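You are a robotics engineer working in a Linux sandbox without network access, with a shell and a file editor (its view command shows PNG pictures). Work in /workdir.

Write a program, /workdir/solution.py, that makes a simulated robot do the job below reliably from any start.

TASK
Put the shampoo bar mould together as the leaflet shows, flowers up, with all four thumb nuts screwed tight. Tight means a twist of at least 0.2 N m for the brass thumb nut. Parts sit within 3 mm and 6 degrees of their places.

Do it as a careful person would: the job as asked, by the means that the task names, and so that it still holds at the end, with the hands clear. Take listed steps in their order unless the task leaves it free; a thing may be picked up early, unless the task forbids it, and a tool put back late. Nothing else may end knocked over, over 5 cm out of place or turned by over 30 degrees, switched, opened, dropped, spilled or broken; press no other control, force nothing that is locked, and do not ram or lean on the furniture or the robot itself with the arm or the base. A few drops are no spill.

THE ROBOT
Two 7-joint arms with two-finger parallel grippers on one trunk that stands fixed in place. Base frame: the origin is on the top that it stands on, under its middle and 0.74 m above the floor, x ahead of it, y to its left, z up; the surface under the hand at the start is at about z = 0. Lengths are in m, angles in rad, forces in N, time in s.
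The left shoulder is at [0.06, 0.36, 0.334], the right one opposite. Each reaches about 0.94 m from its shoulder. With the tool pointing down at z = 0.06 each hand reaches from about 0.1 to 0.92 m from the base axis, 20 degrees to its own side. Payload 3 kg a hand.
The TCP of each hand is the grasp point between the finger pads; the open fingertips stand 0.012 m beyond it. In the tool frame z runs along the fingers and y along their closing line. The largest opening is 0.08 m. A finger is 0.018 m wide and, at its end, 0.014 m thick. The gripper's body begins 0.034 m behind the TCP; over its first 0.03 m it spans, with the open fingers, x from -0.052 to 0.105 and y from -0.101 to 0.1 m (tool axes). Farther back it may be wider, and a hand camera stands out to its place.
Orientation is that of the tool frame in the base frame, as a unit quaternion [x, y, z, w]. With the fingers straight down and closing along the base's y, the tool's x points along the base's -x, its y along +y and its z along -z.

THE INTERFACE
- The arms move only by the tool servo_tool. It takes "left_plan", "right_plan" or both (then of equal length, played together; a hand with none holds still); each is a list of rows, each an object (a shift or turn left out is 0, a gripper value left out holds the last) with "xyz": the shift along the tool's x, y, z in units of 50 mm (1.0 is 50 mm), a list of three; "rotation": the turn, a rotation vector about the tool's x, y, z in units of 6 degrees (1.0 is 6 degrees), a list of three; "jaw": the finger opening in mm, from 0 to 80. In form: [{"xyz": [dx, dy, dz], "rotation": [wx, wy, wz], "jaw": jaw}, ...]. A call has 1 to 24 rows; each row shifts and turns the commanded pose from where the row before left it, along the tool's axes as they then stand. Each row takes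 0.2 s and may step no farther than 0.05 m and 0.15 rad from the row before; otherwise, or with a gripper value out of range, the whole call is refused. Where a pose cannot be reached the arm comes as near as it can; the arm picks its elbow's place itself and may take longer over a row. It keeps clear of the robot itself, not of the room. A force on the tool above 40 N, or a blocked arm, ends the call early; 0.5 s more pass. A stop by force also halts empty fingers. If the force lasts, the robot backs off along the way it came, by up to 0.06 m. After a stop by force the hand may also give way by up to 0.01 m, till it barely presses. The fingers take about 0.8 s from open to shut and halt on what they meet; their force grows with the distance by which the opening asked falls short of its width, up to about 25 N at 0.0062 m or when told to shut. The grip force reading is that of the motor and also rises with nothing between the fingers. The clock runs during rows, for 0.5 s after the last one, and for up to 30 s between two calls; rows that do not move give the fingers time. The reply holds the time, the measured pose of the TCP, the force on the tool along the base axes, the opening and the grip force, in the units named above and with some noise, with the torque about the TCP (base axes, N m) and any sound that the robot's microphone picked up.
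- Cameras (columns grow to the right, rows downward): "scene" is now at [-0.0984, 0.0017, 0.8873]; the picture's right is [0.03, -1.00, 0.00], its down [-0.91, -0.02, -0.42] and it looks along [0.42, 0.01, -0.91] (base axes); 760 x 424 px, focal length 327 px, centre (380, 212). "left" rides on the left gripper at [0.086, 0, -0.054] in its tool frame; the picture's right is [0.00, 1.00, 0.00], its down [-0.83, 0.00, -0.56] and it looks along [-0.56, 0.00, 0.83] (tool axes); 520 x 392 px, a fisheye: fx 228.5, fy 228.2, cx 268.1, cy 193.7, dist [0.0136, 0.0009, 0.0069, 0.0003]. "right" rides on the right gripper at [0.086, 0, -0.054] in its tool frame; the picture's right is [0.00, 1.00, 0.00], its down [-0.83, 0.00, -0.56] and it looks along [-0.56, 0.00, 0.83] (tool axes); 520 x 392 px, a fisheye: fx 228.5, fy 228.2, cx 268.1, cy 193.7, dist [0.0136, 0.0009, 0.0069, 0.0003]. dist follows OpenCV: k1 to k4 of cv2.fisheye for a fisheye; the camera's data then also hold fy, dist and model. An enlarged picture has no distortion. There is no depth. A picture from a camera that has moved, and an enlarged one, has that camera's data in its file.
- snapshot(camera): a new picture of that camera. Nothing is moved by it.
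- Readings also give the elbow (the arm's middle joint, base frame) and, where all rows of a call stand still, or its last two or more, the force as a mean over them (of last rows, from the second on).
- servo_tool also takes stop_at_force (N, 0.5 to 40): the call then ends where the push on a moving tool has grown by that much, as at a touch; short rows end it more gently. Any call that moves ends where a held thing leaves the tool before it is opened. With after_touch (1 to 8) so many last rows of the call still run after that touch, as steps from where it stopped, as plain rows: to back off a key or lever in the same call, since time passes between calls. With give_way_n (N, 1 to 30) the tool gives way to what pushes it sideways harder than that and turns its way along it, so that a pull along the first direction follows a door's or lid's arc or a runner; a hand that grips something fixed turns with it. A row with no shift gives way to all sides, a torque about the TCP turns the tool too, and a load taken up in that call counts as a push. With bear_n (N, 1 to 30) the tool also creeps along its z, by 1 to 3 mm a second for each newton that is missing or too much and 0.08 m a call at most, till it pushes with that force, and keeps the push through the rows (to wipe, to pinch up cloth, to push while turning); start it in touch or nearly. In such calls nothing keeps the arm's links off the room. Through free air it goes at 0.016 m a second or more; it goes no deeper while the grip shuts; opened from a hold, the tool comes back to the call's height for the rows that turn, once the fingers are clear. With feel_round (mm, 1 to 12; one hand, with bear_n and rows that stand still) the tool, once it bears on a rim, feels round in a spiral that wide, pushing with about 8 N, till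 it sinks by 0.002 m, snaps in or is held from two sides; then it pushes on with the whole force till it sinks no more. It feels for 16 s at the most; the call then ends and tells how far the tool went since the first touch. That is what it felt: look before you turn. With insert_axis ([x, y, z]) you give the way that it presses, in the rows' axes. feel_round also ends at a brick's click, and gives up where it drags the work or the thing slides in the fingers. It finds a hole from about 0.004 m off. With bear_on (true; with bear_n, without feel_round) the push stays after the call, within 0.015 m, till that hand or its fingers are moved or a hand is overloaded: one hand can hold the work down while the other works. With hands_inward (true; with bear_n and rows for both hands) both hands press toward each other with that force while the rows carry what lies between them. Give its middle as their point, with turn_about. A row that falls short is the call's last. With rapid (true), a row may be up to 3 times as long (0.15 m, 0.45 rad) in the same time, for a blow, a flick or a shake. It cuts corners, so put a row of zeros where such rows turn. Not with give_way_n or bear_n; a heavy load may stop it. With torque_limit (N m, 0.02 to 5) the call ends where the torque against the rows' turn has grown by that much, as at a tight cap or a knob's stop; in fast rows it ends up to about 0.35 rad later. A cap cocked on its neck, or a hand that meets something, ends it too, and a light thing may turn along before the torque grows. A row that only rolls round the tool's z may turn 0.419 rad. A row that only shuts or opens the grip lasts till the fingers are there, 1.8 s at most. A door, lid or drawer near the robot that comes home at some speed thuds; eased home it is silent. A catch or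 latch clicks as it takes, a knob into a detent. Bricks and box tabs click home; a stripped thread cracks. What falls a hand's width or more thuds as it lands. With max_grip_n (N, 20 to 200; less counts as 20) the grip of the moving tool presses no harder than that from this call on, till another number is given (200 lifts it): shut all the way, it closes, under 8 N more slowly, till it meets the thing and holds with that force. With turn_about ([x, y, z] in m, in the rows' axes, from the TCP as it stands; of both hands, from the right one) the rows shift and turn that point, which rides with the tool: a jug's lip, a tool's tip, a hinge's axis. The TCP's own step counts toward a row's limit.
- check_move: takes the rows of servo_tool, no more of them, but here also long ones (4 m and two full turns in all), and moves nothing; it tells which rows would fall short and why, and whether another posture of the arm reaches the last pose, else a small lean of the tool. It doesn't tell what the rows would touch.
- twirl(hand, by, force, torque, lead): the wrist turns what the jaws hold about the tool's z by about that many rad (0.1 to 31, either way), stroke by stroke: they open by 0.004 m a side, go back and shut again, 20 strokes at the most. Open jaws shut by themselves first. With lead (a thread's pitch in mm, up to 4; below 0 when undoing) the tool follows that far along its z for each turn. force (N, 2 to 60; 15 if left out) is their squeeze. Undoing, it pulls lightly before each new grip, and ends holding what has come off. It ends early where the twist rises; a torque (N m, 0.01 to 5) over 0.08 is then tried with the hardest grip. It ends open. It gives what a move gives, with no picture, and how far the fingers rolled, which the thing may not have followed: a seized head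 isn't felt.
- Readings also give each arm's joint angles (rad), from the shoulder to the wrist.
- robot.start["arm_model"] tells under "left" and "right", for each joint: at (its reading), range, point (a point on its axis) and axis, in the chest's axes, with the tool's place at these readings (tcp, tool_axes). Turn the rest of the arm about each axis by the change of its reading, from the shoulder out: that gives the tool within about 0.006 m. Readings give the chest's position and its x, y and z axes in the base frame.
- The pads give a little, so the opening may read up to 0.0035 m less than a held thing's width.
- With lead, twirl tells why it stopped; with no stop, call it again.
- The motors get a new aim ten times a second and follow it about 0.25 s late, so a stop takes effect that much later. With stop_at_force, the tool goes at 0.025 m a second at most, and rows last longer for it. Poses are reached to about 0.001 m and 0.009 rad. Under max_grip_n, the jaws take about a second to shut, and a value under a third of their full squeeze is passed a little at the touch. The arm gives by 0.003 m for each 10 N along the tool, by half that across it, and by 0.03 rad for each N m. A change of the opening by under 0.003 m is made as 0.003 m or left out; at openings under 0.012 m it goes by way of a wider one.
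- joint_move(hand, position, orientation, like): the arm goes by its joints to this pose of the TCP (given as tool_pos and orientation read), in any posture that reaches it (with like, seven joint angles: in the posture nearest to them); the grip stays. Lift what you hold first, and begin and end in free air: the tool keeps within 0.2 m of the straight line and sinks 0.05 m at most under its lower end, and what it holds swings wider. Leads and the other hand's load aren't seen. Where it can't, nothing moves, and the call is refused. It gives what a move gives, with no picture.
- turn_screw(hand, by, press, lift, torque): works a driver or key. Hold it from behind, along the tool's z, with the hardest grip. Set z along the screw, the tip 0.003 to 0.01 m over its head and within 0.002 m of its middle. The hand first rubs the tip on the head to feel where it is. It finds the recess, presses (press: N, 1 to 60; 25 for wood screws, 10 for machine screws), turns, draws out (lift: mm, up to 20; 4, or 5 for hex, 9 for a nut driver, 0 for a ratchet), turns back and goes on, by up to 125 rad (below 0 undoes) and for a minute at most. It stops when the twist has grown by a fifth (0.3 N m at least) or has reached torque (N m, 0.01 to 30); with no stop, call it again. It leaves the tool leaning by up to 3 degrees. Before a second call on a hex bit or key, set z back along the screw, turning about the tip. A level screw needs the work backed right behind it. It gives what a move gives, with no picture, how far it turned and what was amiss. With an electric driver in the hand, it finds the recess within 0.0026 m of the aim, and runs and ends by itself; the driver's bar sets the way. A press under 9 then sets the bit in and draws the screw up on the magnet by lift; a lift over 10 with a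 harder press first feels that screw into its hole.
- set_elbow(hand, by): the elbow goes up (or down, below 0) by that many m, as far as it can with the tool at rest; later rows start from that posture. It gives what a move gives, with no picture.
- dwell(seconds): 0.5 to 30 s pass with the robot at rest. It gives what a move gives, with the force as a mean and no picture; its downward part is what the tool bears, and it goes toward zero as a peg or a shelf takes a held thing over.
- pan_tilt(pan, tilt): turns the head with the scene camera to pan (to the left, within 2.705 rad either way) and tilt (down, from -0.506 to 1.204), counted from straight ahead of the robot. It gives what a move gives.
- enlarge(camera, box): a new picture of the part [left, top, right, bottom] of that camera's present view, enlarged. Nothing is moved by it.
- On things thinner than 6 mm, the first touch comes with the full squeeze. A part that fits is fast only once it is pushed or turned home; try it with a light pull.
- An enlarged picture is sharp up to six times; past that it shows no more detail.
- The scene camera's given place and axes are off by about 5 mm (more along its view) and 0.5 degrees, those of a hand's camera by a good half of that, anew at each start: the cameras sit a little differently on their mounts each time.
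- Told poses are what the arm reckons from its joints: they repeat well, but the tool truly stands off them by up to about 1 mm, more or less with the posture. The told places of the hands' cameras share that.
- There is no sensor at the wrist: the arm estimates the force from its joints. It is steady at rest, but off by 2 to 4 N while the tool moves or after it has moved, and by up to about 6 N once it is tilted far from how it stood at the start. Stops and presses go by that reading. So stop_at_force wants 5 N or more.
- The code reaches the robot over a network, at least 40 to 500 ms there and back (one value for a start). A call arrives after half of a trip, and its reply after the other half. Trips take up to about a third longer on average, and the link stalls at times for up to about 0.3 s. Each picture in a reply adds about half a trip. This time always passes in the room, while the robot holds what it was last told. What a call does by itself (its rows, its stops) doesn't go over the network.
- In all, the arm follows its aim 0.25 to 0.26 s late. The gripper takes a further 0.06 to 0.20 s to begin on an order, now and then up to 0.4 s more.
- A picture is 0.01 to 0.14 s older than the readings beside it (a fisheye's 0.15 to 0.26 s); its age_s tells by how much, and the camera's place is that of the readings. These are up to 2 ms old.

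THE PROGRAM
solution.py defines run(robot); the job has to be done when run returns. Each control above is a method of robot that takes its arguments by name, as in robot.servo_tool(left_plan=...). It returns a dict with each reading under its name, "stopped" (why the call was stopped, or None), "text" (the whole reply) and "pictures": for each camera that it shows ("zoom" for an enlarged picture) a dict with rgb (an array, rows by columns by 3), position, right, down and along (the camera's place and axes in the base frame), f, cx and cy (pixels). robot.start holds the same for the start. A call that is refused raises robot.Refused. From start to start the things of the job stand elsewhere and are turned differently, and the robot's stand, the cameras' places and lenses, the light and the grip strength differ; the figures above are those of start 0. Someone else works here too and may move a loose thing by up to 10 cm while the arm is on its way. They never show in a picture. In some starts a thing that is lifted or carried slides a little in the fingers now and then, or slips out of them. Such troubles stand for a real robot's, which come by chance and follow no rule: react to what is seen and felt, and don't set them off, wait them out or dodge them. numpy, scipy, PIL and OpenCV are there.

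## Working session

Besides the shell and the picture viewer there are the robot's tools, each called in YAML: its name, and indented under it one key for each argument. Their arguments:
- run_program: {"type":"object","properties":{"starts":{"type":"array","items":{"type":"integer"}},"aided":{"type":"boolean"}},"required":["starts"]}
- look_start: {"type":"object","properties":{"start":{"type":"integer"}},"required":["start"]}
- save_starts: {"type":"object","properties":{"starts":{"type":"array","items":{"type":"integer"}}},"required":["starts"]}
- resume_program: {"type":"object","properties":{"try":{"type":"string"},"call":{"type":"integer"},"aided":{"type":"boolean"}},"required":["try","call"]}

Start 0 reads:
time: 0.0
left_tool_pos: [0.6034, 0.1707, 0.2932]
left_orientation: [0.0, 1.0, 0.0, 0.0]
left_contact_force: [0.0, 0.0, 0.0]
left_wrist_torque: [0.0, 0.0, 0.0]
left_grip_width: 0.0801
left_grip_force: 0.0
left_joint angles: [0.22, 0.12, 0.119, 2.021, -0.017, 1.0, 0.347]
left_elbow: [0.1741, 0.324, 0.6381]
right_tool_pos: [0.5, -0.2513, 0.2694]
right_orientation: [0.0, 1.0, 0.0, 0.0]
right_contact_force: [0.0, 0.0, 0.0]
right_wrist_torque: [0.0, 0.0, 0.0]
right_grip_width: 0.0801
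right_grip_force: 0.1
right_joint angles: [0.152, -0.201, 0.089, 2.468, 0.023, 0.873, 0.225]
right_elbow: [0.0759, -0.3501, 0.6601]
chest position: [0.0001, 0.0001, 0.3342]
chest axes: [[1.0, 0.0, 0.0], [0.0, 1.0, 0.0], [0.0, 0.0, 1.0]]
head pan, tilt: [0.028, 1.141]
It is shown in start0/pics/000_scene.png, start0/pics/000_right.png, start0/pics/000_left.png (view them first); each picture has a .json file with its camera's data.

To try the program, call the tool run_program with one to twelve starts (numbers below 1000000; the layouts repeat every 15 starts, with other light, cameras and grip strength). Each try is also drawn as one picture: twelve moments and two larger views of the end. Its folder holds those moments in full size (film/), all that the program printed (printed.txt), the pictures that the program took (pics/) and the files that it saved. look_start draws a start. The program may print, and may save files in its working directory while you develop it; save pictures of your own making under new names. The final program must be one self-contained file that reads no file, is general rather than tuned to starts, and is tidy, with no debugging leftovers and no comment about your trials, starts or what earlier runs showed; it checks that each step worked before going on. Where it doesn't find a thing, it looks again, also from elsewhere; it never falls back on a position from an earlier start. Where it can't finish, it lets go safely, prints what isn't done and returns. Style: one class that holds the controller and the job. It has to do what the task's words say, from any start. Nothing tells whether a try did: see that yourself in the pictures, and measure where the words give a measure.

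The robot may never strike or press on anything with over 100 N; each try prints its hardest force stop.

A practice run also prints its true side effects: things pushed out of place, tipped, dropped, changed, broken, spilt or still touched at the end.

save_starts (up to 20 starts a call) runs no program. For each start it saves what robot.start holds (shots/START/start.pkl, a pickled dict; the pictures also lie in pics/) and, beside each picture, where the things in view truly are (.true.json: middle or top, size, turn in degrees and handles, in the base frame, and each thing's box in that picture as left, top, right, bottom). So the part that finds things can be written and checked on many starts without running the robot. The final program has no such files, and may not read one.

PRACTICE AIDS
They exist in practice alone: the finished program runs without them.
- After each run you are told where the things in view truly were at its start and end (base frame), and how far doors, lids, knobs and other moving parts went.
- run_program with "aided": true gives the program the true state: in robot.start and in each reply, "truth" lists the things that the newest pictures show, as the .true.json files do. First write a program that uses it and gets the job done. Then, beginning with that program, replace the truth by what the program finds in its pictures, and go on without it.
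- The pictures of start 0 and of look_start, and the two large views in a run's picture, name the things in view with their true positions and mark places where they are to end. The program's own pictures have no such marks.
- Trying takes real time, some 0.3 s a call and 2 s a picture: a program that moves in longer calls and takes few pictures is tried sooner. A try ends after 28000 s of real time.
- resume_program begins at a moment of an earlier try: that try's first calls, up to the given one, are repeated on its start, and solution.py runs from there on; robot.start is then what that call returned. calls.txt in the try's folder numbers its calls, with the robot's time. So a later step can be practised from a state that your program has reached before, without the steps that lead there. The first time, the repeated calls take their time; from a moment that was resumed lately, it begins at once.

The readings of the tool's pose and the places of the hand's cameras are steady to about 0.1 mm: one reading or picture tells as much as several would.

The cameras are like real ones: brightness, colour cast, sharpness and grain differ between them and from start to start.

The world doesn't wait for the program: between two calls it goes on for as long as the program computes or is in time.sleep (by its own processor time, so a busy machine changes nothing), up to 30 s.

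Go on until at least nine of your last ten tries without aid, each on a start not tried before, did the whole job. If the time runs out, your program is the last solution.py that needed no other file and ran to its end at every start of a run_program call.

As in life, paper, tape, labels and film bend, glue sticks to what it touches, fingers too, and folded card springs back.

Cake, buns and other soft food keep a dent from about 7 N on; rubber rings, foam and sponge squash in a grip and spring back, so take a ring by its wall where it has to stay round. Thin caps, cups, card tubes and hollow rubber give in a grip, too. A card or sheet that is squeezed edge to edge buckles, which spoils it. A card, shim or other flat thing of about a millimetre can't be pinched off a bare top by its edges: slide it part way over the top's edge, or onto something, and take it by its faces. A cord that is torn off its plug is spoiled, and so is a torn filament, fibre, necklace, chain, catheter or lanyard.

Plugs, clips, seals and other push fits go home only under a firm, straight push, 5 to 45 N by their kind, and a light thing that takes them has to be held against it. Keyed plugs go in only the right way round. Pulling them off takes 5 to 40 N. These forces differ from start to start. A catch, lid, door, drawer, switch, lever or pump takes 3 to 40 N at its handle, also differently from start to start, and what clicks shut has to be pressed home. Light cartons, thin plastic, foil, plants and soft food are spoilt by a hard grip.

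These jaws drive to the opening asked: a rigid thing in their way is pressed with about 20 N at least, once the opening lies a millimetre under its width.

```bash
cd /workdir; ls -laR . | head -50; cat start0/pics/*.json; nproc; free -g; python3 -V; pip list 2>/dev/null
```

```text
.:
total 16
drwxr-xr-x  4 agent agent 4096 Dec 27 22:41 .
drwxr-xr-x 22 root  root  4096 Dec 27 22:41 ..
drwxr-xr-x  2 agent agent 4096 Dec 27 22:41 pics
drwxr-xr-x  3 agent agent 4096 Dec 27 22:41 start0

./pics:
total 8
drwxr-xr-x 2 agent agent 4096 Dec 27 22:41 .
drwxr-xr-x 4 agent agent 4096 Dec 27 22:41 ..

./start0:
total 12
drwxr-xr-x 3 agent agent 4096 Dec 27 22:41 .
drwxr-xr-x 4 agent agent 4096 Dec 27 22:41 ..
drwxr-xr-x 2 agent agent 4096 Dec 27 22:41 pics

./start0/pics:
total 972
drwxr-xr-x 2 agent agent   4096 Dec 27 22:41 .
drwxr-xr-x 3 agent agent   4096 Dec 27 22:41 ..
-rw-r--r-- 1 agent agent    269 Jan  1  1970 000_left.json
-rw-r--r-- 1 agent agent 290465 Jan  1  1970 000_left.png
-rw-r--r-- 1 agent agent    270 Jan  1  1970 000_right.json
-rw-r--r-- 1 agent agent 256829 Jan  1  1970 000_right.png
-rw-r--r-- 1 agent agent    199 Jan  1  1970 000_scene.json
-rw-r--r-- 1 agent agent 423132 Jan  1  1970 000_scene.png
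{"position": [0.5168, 0.1706, 0.3472], "right": [0.001, 1.0, -0.0005], "down": [0.827, -0.0006, 0.5622], "along": [0.5622, -0.0009, -0.827], "f": 228.5, "cx": 268.1, "cy": 193.7, "fy": 228.2, "dist": [0.0136, 0.0009, 0.0069, 0.0003], "model": "fisheye", "age_s": 0.182}{"position": [0.4142, -0.2529, 0.3235], "right": [0.001, 1.0, -0.0003], "down": [0.827, -0.0007, 0.5622], "along": [0.5622, -0.0009, -0.827], "f": 228.5, "cx": 268.1, "cy": 193.7, "fy": 228.2, "dist": [0.0136, 0.0009, 0.0069, 0.0003], "model": "fisheye", "age_s": 0.221}{"position": [-0.0984, 0.0017, 0.8873], "right": [0.0274, -0.9996, 0.0], "down": [-0.9092, -0.0249, -0.4156], "along": [0.4154, 0.0114, -0.9096], "f": 326.6, "cx": 380.0, "cy": 212.0, "age_s": 0.038}2
               total        used        free      shared  buff/cache   available
Mem:               3           0           3           0           0           3
Swap:              0           0           0
Python 3.13.15
```

View /workdir/start0/pics/000_scene.png

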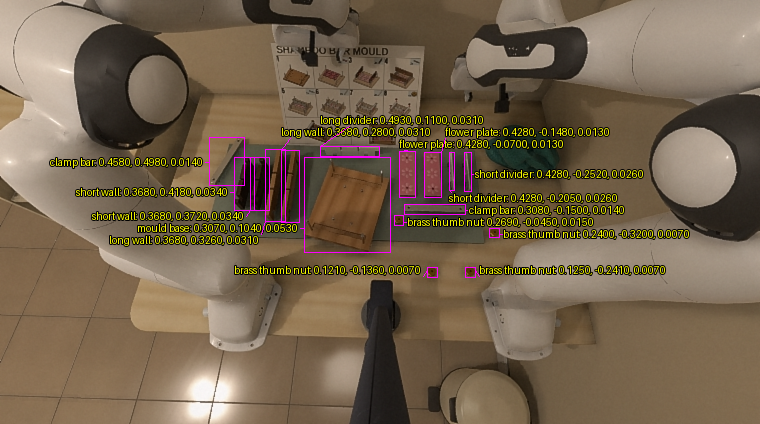

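View /workdir/start0/pics/000_right.png

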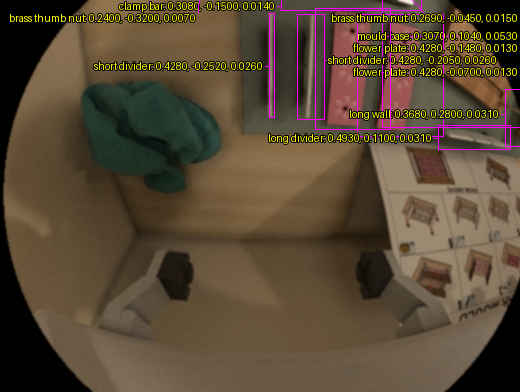

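View /workdir/start0/pics/000_left.png

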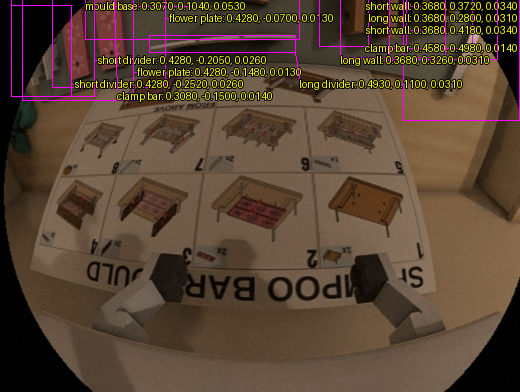

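save_starts:
  starts: [0,1,2,3,4,5,6,7,8,9,10,11,12,13,14]

```text
shots/0: start.pkl, pics/000_scene.true.json, pics/000_right.true.json, pics/000_left.true.json
shots/1: start.pkl, pics/000_scene.true.json, pics/000_right.true.json, pics/000_left.true.json
shots/2: start.pkl, pics/000_scene.true.json, pics/000_right.true.json, pics/000_left.true.json
shots/3: start.pkl, pics/000_scene.true.json, pics/000_right.true.json, pics/000_left.true.json
shots/4: start.pkl, pics/000_scene.true.json, pics/000_right.true.json, pics/000_left.true.json
shots/5: start.pkl, pics/000_scene.true.json, pics/000_right.true.json, pics/000_left.true.json
shots/6: start.pkl, pics/000_scene.true.json, pics/000_right.true.json, pics/000_left.true.json
shots/7: start.pkl, pics/000_scene.true.json, pics/000_right.true.json, pics/000_left.true.json
shots/8: start.pkl, pics/000_scene.true.json, pics/000_right.true.json, pics/000_left.true.json
shots/9: start.pkl, pics/000_scene.true.json, pics/000_right.true.json, pics/000_left.true.json
shots/10: start.pkl, pics/000_scene.true.json, pics/000_right.true.json, pics/000_left.true.json
shots/11: start.pkl, pics/000_scene.true.json, pics/000_right.true.json, pics/000_left.true.json
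shots/12: start.pkl, pics/000_scene.true.json, pics/000_right.true.json, pics/000_left.true.json
shots/13: start.pkl, pics/000_scene.true.json, pics/000_right.true.json, pics/000_left.true.json
shots/14: start.pkl, pics/000_scene.true.json, pics/000_right.true.json, pics/000_left.true.json
```

look_start:
  start: 1

```text
time: 0.0
left_tool_pos: [0.601, 0.2261, 0.3556]
left_orientation: [-0.001, 1.0, 0.0, 0.0]
left_contact_force: [0.0, 0.0, 0.0]
left_wrist_torque: [0.0, 0.0, 0.0]
left_grip_width: 0.0801
left_grip_force: 0.1
left_joint angles: [0.157, 0.012, 0.086, 1.993, -0.002, 1.136, 0.244]
left_elbow: [0.144, 0.3398, 0.649]
right_tool_pos: [0.471, -0.225, 0.3279]
right_orientation: [0.0, 1.0, 0.0, 0.0]
right_contact_force: [0.0, 0.0, 0.0]
right_wrist_torque: [0.0, 0.0, 0.0]
right_grip_width: 0.0801
right_grip_force: 0.0
right_joint angles: [0.119, -0.347, 0.187, 2.445, 0.073, 1.038, 0.258]
right_elbow: [0.0271, -0.348, 0.6591]
chest position: [-0.0002, 0.0, 0.334]
chest axes: [[1.0, 0.0004, 0.0], [-0.0004, 1.0, 0.0], [0.0, 0.0, 1.0]]
head pan, tilt: [0.049, 1.1]
pictures: runs/002_start1/pics/000_scene.png, runs/002_start1/pics/000_right.png, runs/002_start1/pics/000_left.png
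```

```bash
cd /workdir; ls -R shots/0 runs; cat shots/0/pics/000_scene.true.json; python3 -c "
import pickle
d=pickle.load(open('shots/0/start.pkl','rb'))
for k,v in d.items():
    if k=='pictures':
        for c,p in v.items(): print(c,{a:(b.shape if a=='rgb' else b) for a,b in p.items()})
    else: print(k,v)
"; python3 -c "import numpy,scipy,cv2,PIL;print(numpy.__version__,scipy.__version__,cv2.__version__,PIL.__version__)"; which gcc g++ cc; python3 -c "import torch"; python3 -c "import matplotlib"; python3 -c "import sklearn"; python3 -c "import numba"
```

```text
runs:
002_start1

runs/002_start1:
pics

runs/002_start1/pics:
000_left.json
000_left.png
000_right.json
000_right.png
000_scene.json
000_scene.png

shots/0:
pics
start.pkl

shots/0/pics:
000_left.json
000_left.png
000_left.true.json
000_right.json
000_right.png
000_right.true.json
000_scene.json
000_scene.png
000_scene.true.json
{"time_s": 0.0, "things": [{"name": "mould base", "centre": [0.307, 0.104, 0.053], "size": [0.236, 0.19, 0.09], "yaw": 167.0, "tilt": 0, "foot_top_z": [0.008, 0.098], "box": [304, 157, 390, 252]}, {"name": "flower plate", "centre": [0.428, -0.07, 0.013], "size": [0.156, 0.048, 0.01], "yaw": 0.0, "tilt": 0, "foot_top_z": [0.008, 0.018], "box": [399, 151, 415, 197]}, {"name": "short wall", "centre": [0.368, 0.372, 0.034], "size": [0.152, 0.012, 0.051], "yaw": 0.0, "tilt": 0, "foot_top_z": [0.008, 0.059], "box": [250, 157, 269, 210]}, {"name": "long wall", "centre": [0.368, 0.28, 0.031], "size": [0.22, 0.012, 0.046], "yaw": 0.0, "tilt": 0, "foot_top_z": [0.008, 0.055], "box": [281, 150, 299, 222]}, {"name": "short divider", "centre": [0.428, -0.205, 0.026], "size": [0.128, 0.004, 0.035], "yaw": 0.0, "tilt": 0, "foot_top_z": [0.008, 0.043], "box": [449, 152, 454, 190]}, {"name": "clamp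 bar", "centre": [0.458, 0.498, 0.014], "size": [0.176, 0.02, 0.012], "yaw": -18.0, "tilt": 0, "foot_top_z": [0.008, 0.02], "box": [209, 137, 244, 185]}, {"name": "flower plate", "centre": [0.428, -0.148, 0.013], "size": [0.156, 0.048, 0.01], "yaw": 0.0, "tilt": 0, "foot_top_z": [0.008, 0.018], "box": [424, 152, 441, 197]}, {"name": "short wall", "centre": [0.368, 0.418, 0.034], "size": [0.152, 0.012, 0.051], "yaw": 0.0, "tilt": 0, "foot_top_z": [0.008, 0.059], "box": [234, 157, 254, 210]}, {"name": "long wall", "centre": [0.368, 0.326, 0.031], "size": [0.22, 0.012, 0.046], "yaw": 0.0, "tilt": 0, "foot_top_z": [0.008, 0.055], "box": [265, 149, 285, 221]}, {"name": "short divider", "centre": [0.428, -0.252, 0.026], "size": [0.128, 0.004, 0.035], "yaw": 0.0, "tilt": 0, "foot_top_z": [0.008, 0.043], "box": [464, 152, 471, 191]}, {"name": "clamp bar", "centre": [0.308, -0.15, 0.014], "size": [0.176, 0.02, 0.012], "yaw": -90.0, "tilt": 0, "foot_top_z": [0.008, 0.02], "box": [404, 204, 465, 214]}, {"name": "long divider", "centre": [0.493, 0.11, 0.031], "size": [0.182, 0.004, 0.046], "yaw": -90.0, "tilt": 0, "foot_top_z": [0.008, 0.054], "box": [320, 146, 379, 156]}, {"name": "brass thumb nut", "centre": [0.269, -0.045, 0.015], "size": [0.026, 0.025, 0.014], "yaw": -5.0, "tilt": 0, "foot_top_z": [0.008, 0.022], "box": [394, 215, 403, 225]}, {"name": "brass thumb nut", "centre": [0.121, -0.136, 0.007], "size": [0.026, 0.025, 0.014], "yaw": 20.0, "tilt": 0, "foot_top_z": [0.0, 0.014], "box": [427, 267, 437, 277]}, {"name": "brass thumb nut", "centre": [0.24, -0.32, 0.007], "size": [0.026, 0.025, 0.014], "yaw": 108.0, "tilt": 0, "foot_top_z": [0.0, 0.014], "box": [489, 228, 499, 237]}, {"name": "brass thumb nut", "centre": [0.125, -0.241, 0.007], "size": [0.026, 0.025, 0.014], "yaw":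 83.0, "tilt": 0, "foot_top_z": [0.0, 0.014], "box": [465, 267, 475, 277]}]}stopped None
text time: 0.0
left_tool_pos: [0.6034, 0.1707, 0.2932]
left_orientation: [0.0, 1.0, 0.0, 0.0]
left_contact_force: [0.0, 0.0, 0.0]
left_wrist_torque: [0.0, 0.0, 0.0]
left_grip_width: 0.0801
left_grip_force: 0.0
left_joint angles: [0.22, 0.12, 0.119, 2.021, -0.017, 1.0, 0.347]
left_elbow: [0.1741, 0.324, 0.6381]
right_tool_pos: [0.5, -0.2513, 0.2694]
right_orientation: [0.0, 1.0, 0.0, 0.0]
right_contact_force: [0.0, 0.0, 0.0]
right_wrist_torque: [0.0, 0.0, 0.0]
right_grip_width: 0.0801
right_grip_force: 0.1
right_joint angles: [0.152, -0.201, 0.089, 2.468, 0.023, 0.873, 0.225]
right_elbow: [0.0759, -0.3501, 0.6601]
chest position: [0.0001, 0.0001, 0.3342]
chest axes: [[1.0, 0.0, 0.0], [0.0, 1.0, 0.0], [0.0, 0.0, 1.0]]
head pan, tilt: [0.028, 1.141]
time 0.0
left_tool_pos [0.6034, 0.1707, 0.2932]
left_orientation [0.0, 1.0, 0.0, 0.0]
left_contact_force [0.0, 0.0, 0.0]
left_wrist_torque [0.0, 0.0, 0.0]
left_grip_width 0.0801
left_grip_force 0.0
left_joint angles [0.22, 0.12, 0.119, 2.021, -0.017, 1.0, 0.347]
left_elbow [0.1741, 0.324, 0.6381]
right_tool_pos [0.5, -0.2513, 0.2694]
right_orientation [0.0, 1.0, 0.0, 0.0]
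right_contact_force [0.0, 0.0, 0.0]
right_wrist_torque [0.0, 0.0, 0.0]
right_grip_width 0.0801
right_grip_force 0.1
right_joint angles [0.152, -0.201, 0.089, 2.468, 0.023, 0.873, 0.225]
right_elbow [0.0759, -0.3501, 0.6601]
chest position [0.0001, 0.0001, 0.3342]
chest axes [[1.0, 0.0, 0.0], [0.0, 1.0, 0.0], [0.0, 0.0, 1.0]]
head pan, tilt [0.028, 1.141]
scene {'position': array([-0.0984,  0.0017,  0.8873]), 'right': array([ 0.0274, -0.9996,  0.    ]), 'down': array([-0.9092, -0.0249, -0.4156]), 'along': array([ 0.4154,  0.0114, -0.9096]), 'f': 326.6, 'cx': 380.0, 'cy': 212.0, 'age_s': 0.038, 'rgb': (424, 760, 3)}
right {'position': array([ 0.4142, -0.2529,  0.3235]), 'right': array([ 1.e-03,  1.e+00, -3.e-04]), 'down': array([ 8.270e-01, -7.000e-04,  5.622e-01]), 'along': array([ 0.5622, -0.0009, -0.827 ]), 'f': 228.5, 'cx': 268.1, 'cy': 193.7, 'fy': 228.2, 'dist': array([0.0136, 0.0009, 0.0069, 0.0003]), 'model': 'fisheye', 'age_s': 0.221, 'rgb': (392, 520, 3)}
left {'position': array([0.5168, 0.1706, 0.3472]), 'right': array([ 1.e-03,  1.e+00, -5.e-04]), 'down': array([ 8.270e-01, -6.000e-04,  5.622e-01]), 'along': array([ 0.5622, -0.0009, -0.827 ]), 'f': 228.5, 'cx': 268.1, 'cy': 193.7, 'fy': 228.2, 'dist': array([0.0136, 0.0009, 0.0069, 0.0003]), 'model': 'fisheye', 'age_s': 0.182, 'rgb': (392, 520, 3)}
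arm_model {'left': {'at': [0.22009, 0.12008, 0.11833, 2.02161, -0.01693, 1.0006, 0.34697], 'range': [[-2.86234, 2.86234], [-1.72788, 1.72788], [-2.86234, 2.86234], [0.10472, 3.03687], [-2.86234, 2.86234], [-0.57596, 3.12414], [-3.64774, 2.07694]], 'point': [[0.06, 0.36, 0.0], [0.06, 0.36, 0.0], [0.097, 0.3517, 0.3138], [0.1742, 0.3245, 0.3039], [0.5206, 0.2008, 0.1661], [0.5206, 0.2008, 0.1661], [0.6034, 0.1709, 0.0592]], 'axis': [[0.0, 0.0, -1.0], [0.2183, 0.9759, 0.0], [-0.117, 0.0262, -0.9928], [0.3312, 0.9435, -0.0142], [-0.7918, 0.2861, 0.5397], [0.3398, 0.9405, 0.0001], [-0.0001, 0.0, 1.0]], 'slides': [False, False, False, False, False, False, False], 'tcp': [0.6034, 0.1709, -0.0408], 'tool_axes': [[-1.0, -0.0003, -0.0001], [-0.0003, 1.0, 0.0], [0.0001, 0.0, -1.0]]}, 'right': {'at': [0.15237, -0.20036, 0.08884, 2.46859, 0.02321, 0.87266, 0.22445], 'range': [[-2.86234, 2.86234], [-1.72788, 1.72788], [-2.86234, 2.86234], [0.10472, 3.03687], [-2.86234, 2.86234], [-0.57596, 3.12414], [-3.64774, 2.07694]], 'point': [[0.06, -0.36, 0.0], [0.06, -0.36, 0.0], [-0.0022, -0.3696, 0.3097], [0.0763, -0.3501, 0.3261], [0.4143, -0.2708, 0.1425], [0.4143, -0.2708, 0.1425], [0.5001, -0.2512, 0.0355]], 'axis': [[0.0, 0.0, 1.0], [-0.1519, 0.9884, 0.0], [-0.1968, -0.0302, 0.98], [-0.2373, 0.9713, -0.0177], [0.7469, 0.1707, -0.6427], [-0.2228, 0.9749, 0.0], [0.0001, 0.0001, -1.0]], 'slides': [False, False, False, False, False, False, False], 'tcp': [0.5001, -0.2512, -0.0645], 'tool_axes': [[-1.0, -0.0002, -0.0001], [-0.0002, 1.0, 0.0001], [0.0001, 0.0001, -1.0]]}}
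2.3.5 1.16.1 4.12.0 12.3.0which: no gcc in (/usr/local/sbin:/usr/local/bin:/usr/sbin:/usr/bin:/sbin:/bin)
which: no g++ in (/usr/local/sbin:/usr/local/bin:/usr/sbin:/usr/bin:/sbin:/bin)
which: no cc in (/usr/local/sbin:/usr/local/bin:/usr/sbin:/usr/bin:/sbin:/bin)
Traceback (most recent call last):
  File "<string>", line 1, in <module>
    import torch
ModuleNotFoundError: No module named 'torch'
Traceback (most recent call last):
  File "<string>", line 1, in <module>
    import matplotlib
ModuleNotFoundError: No module named 'matplotlib'
Traceback (most recent call last):
  File "<string>", line 1, in <module>
    import sklearn
ModuleNotFoundError: No module named 'sklearn'
Traceback (most recent call last):
  File "<string>", line 1, in <module>
    import numba
ModuleNotFoundError: No module named 'numba'
```

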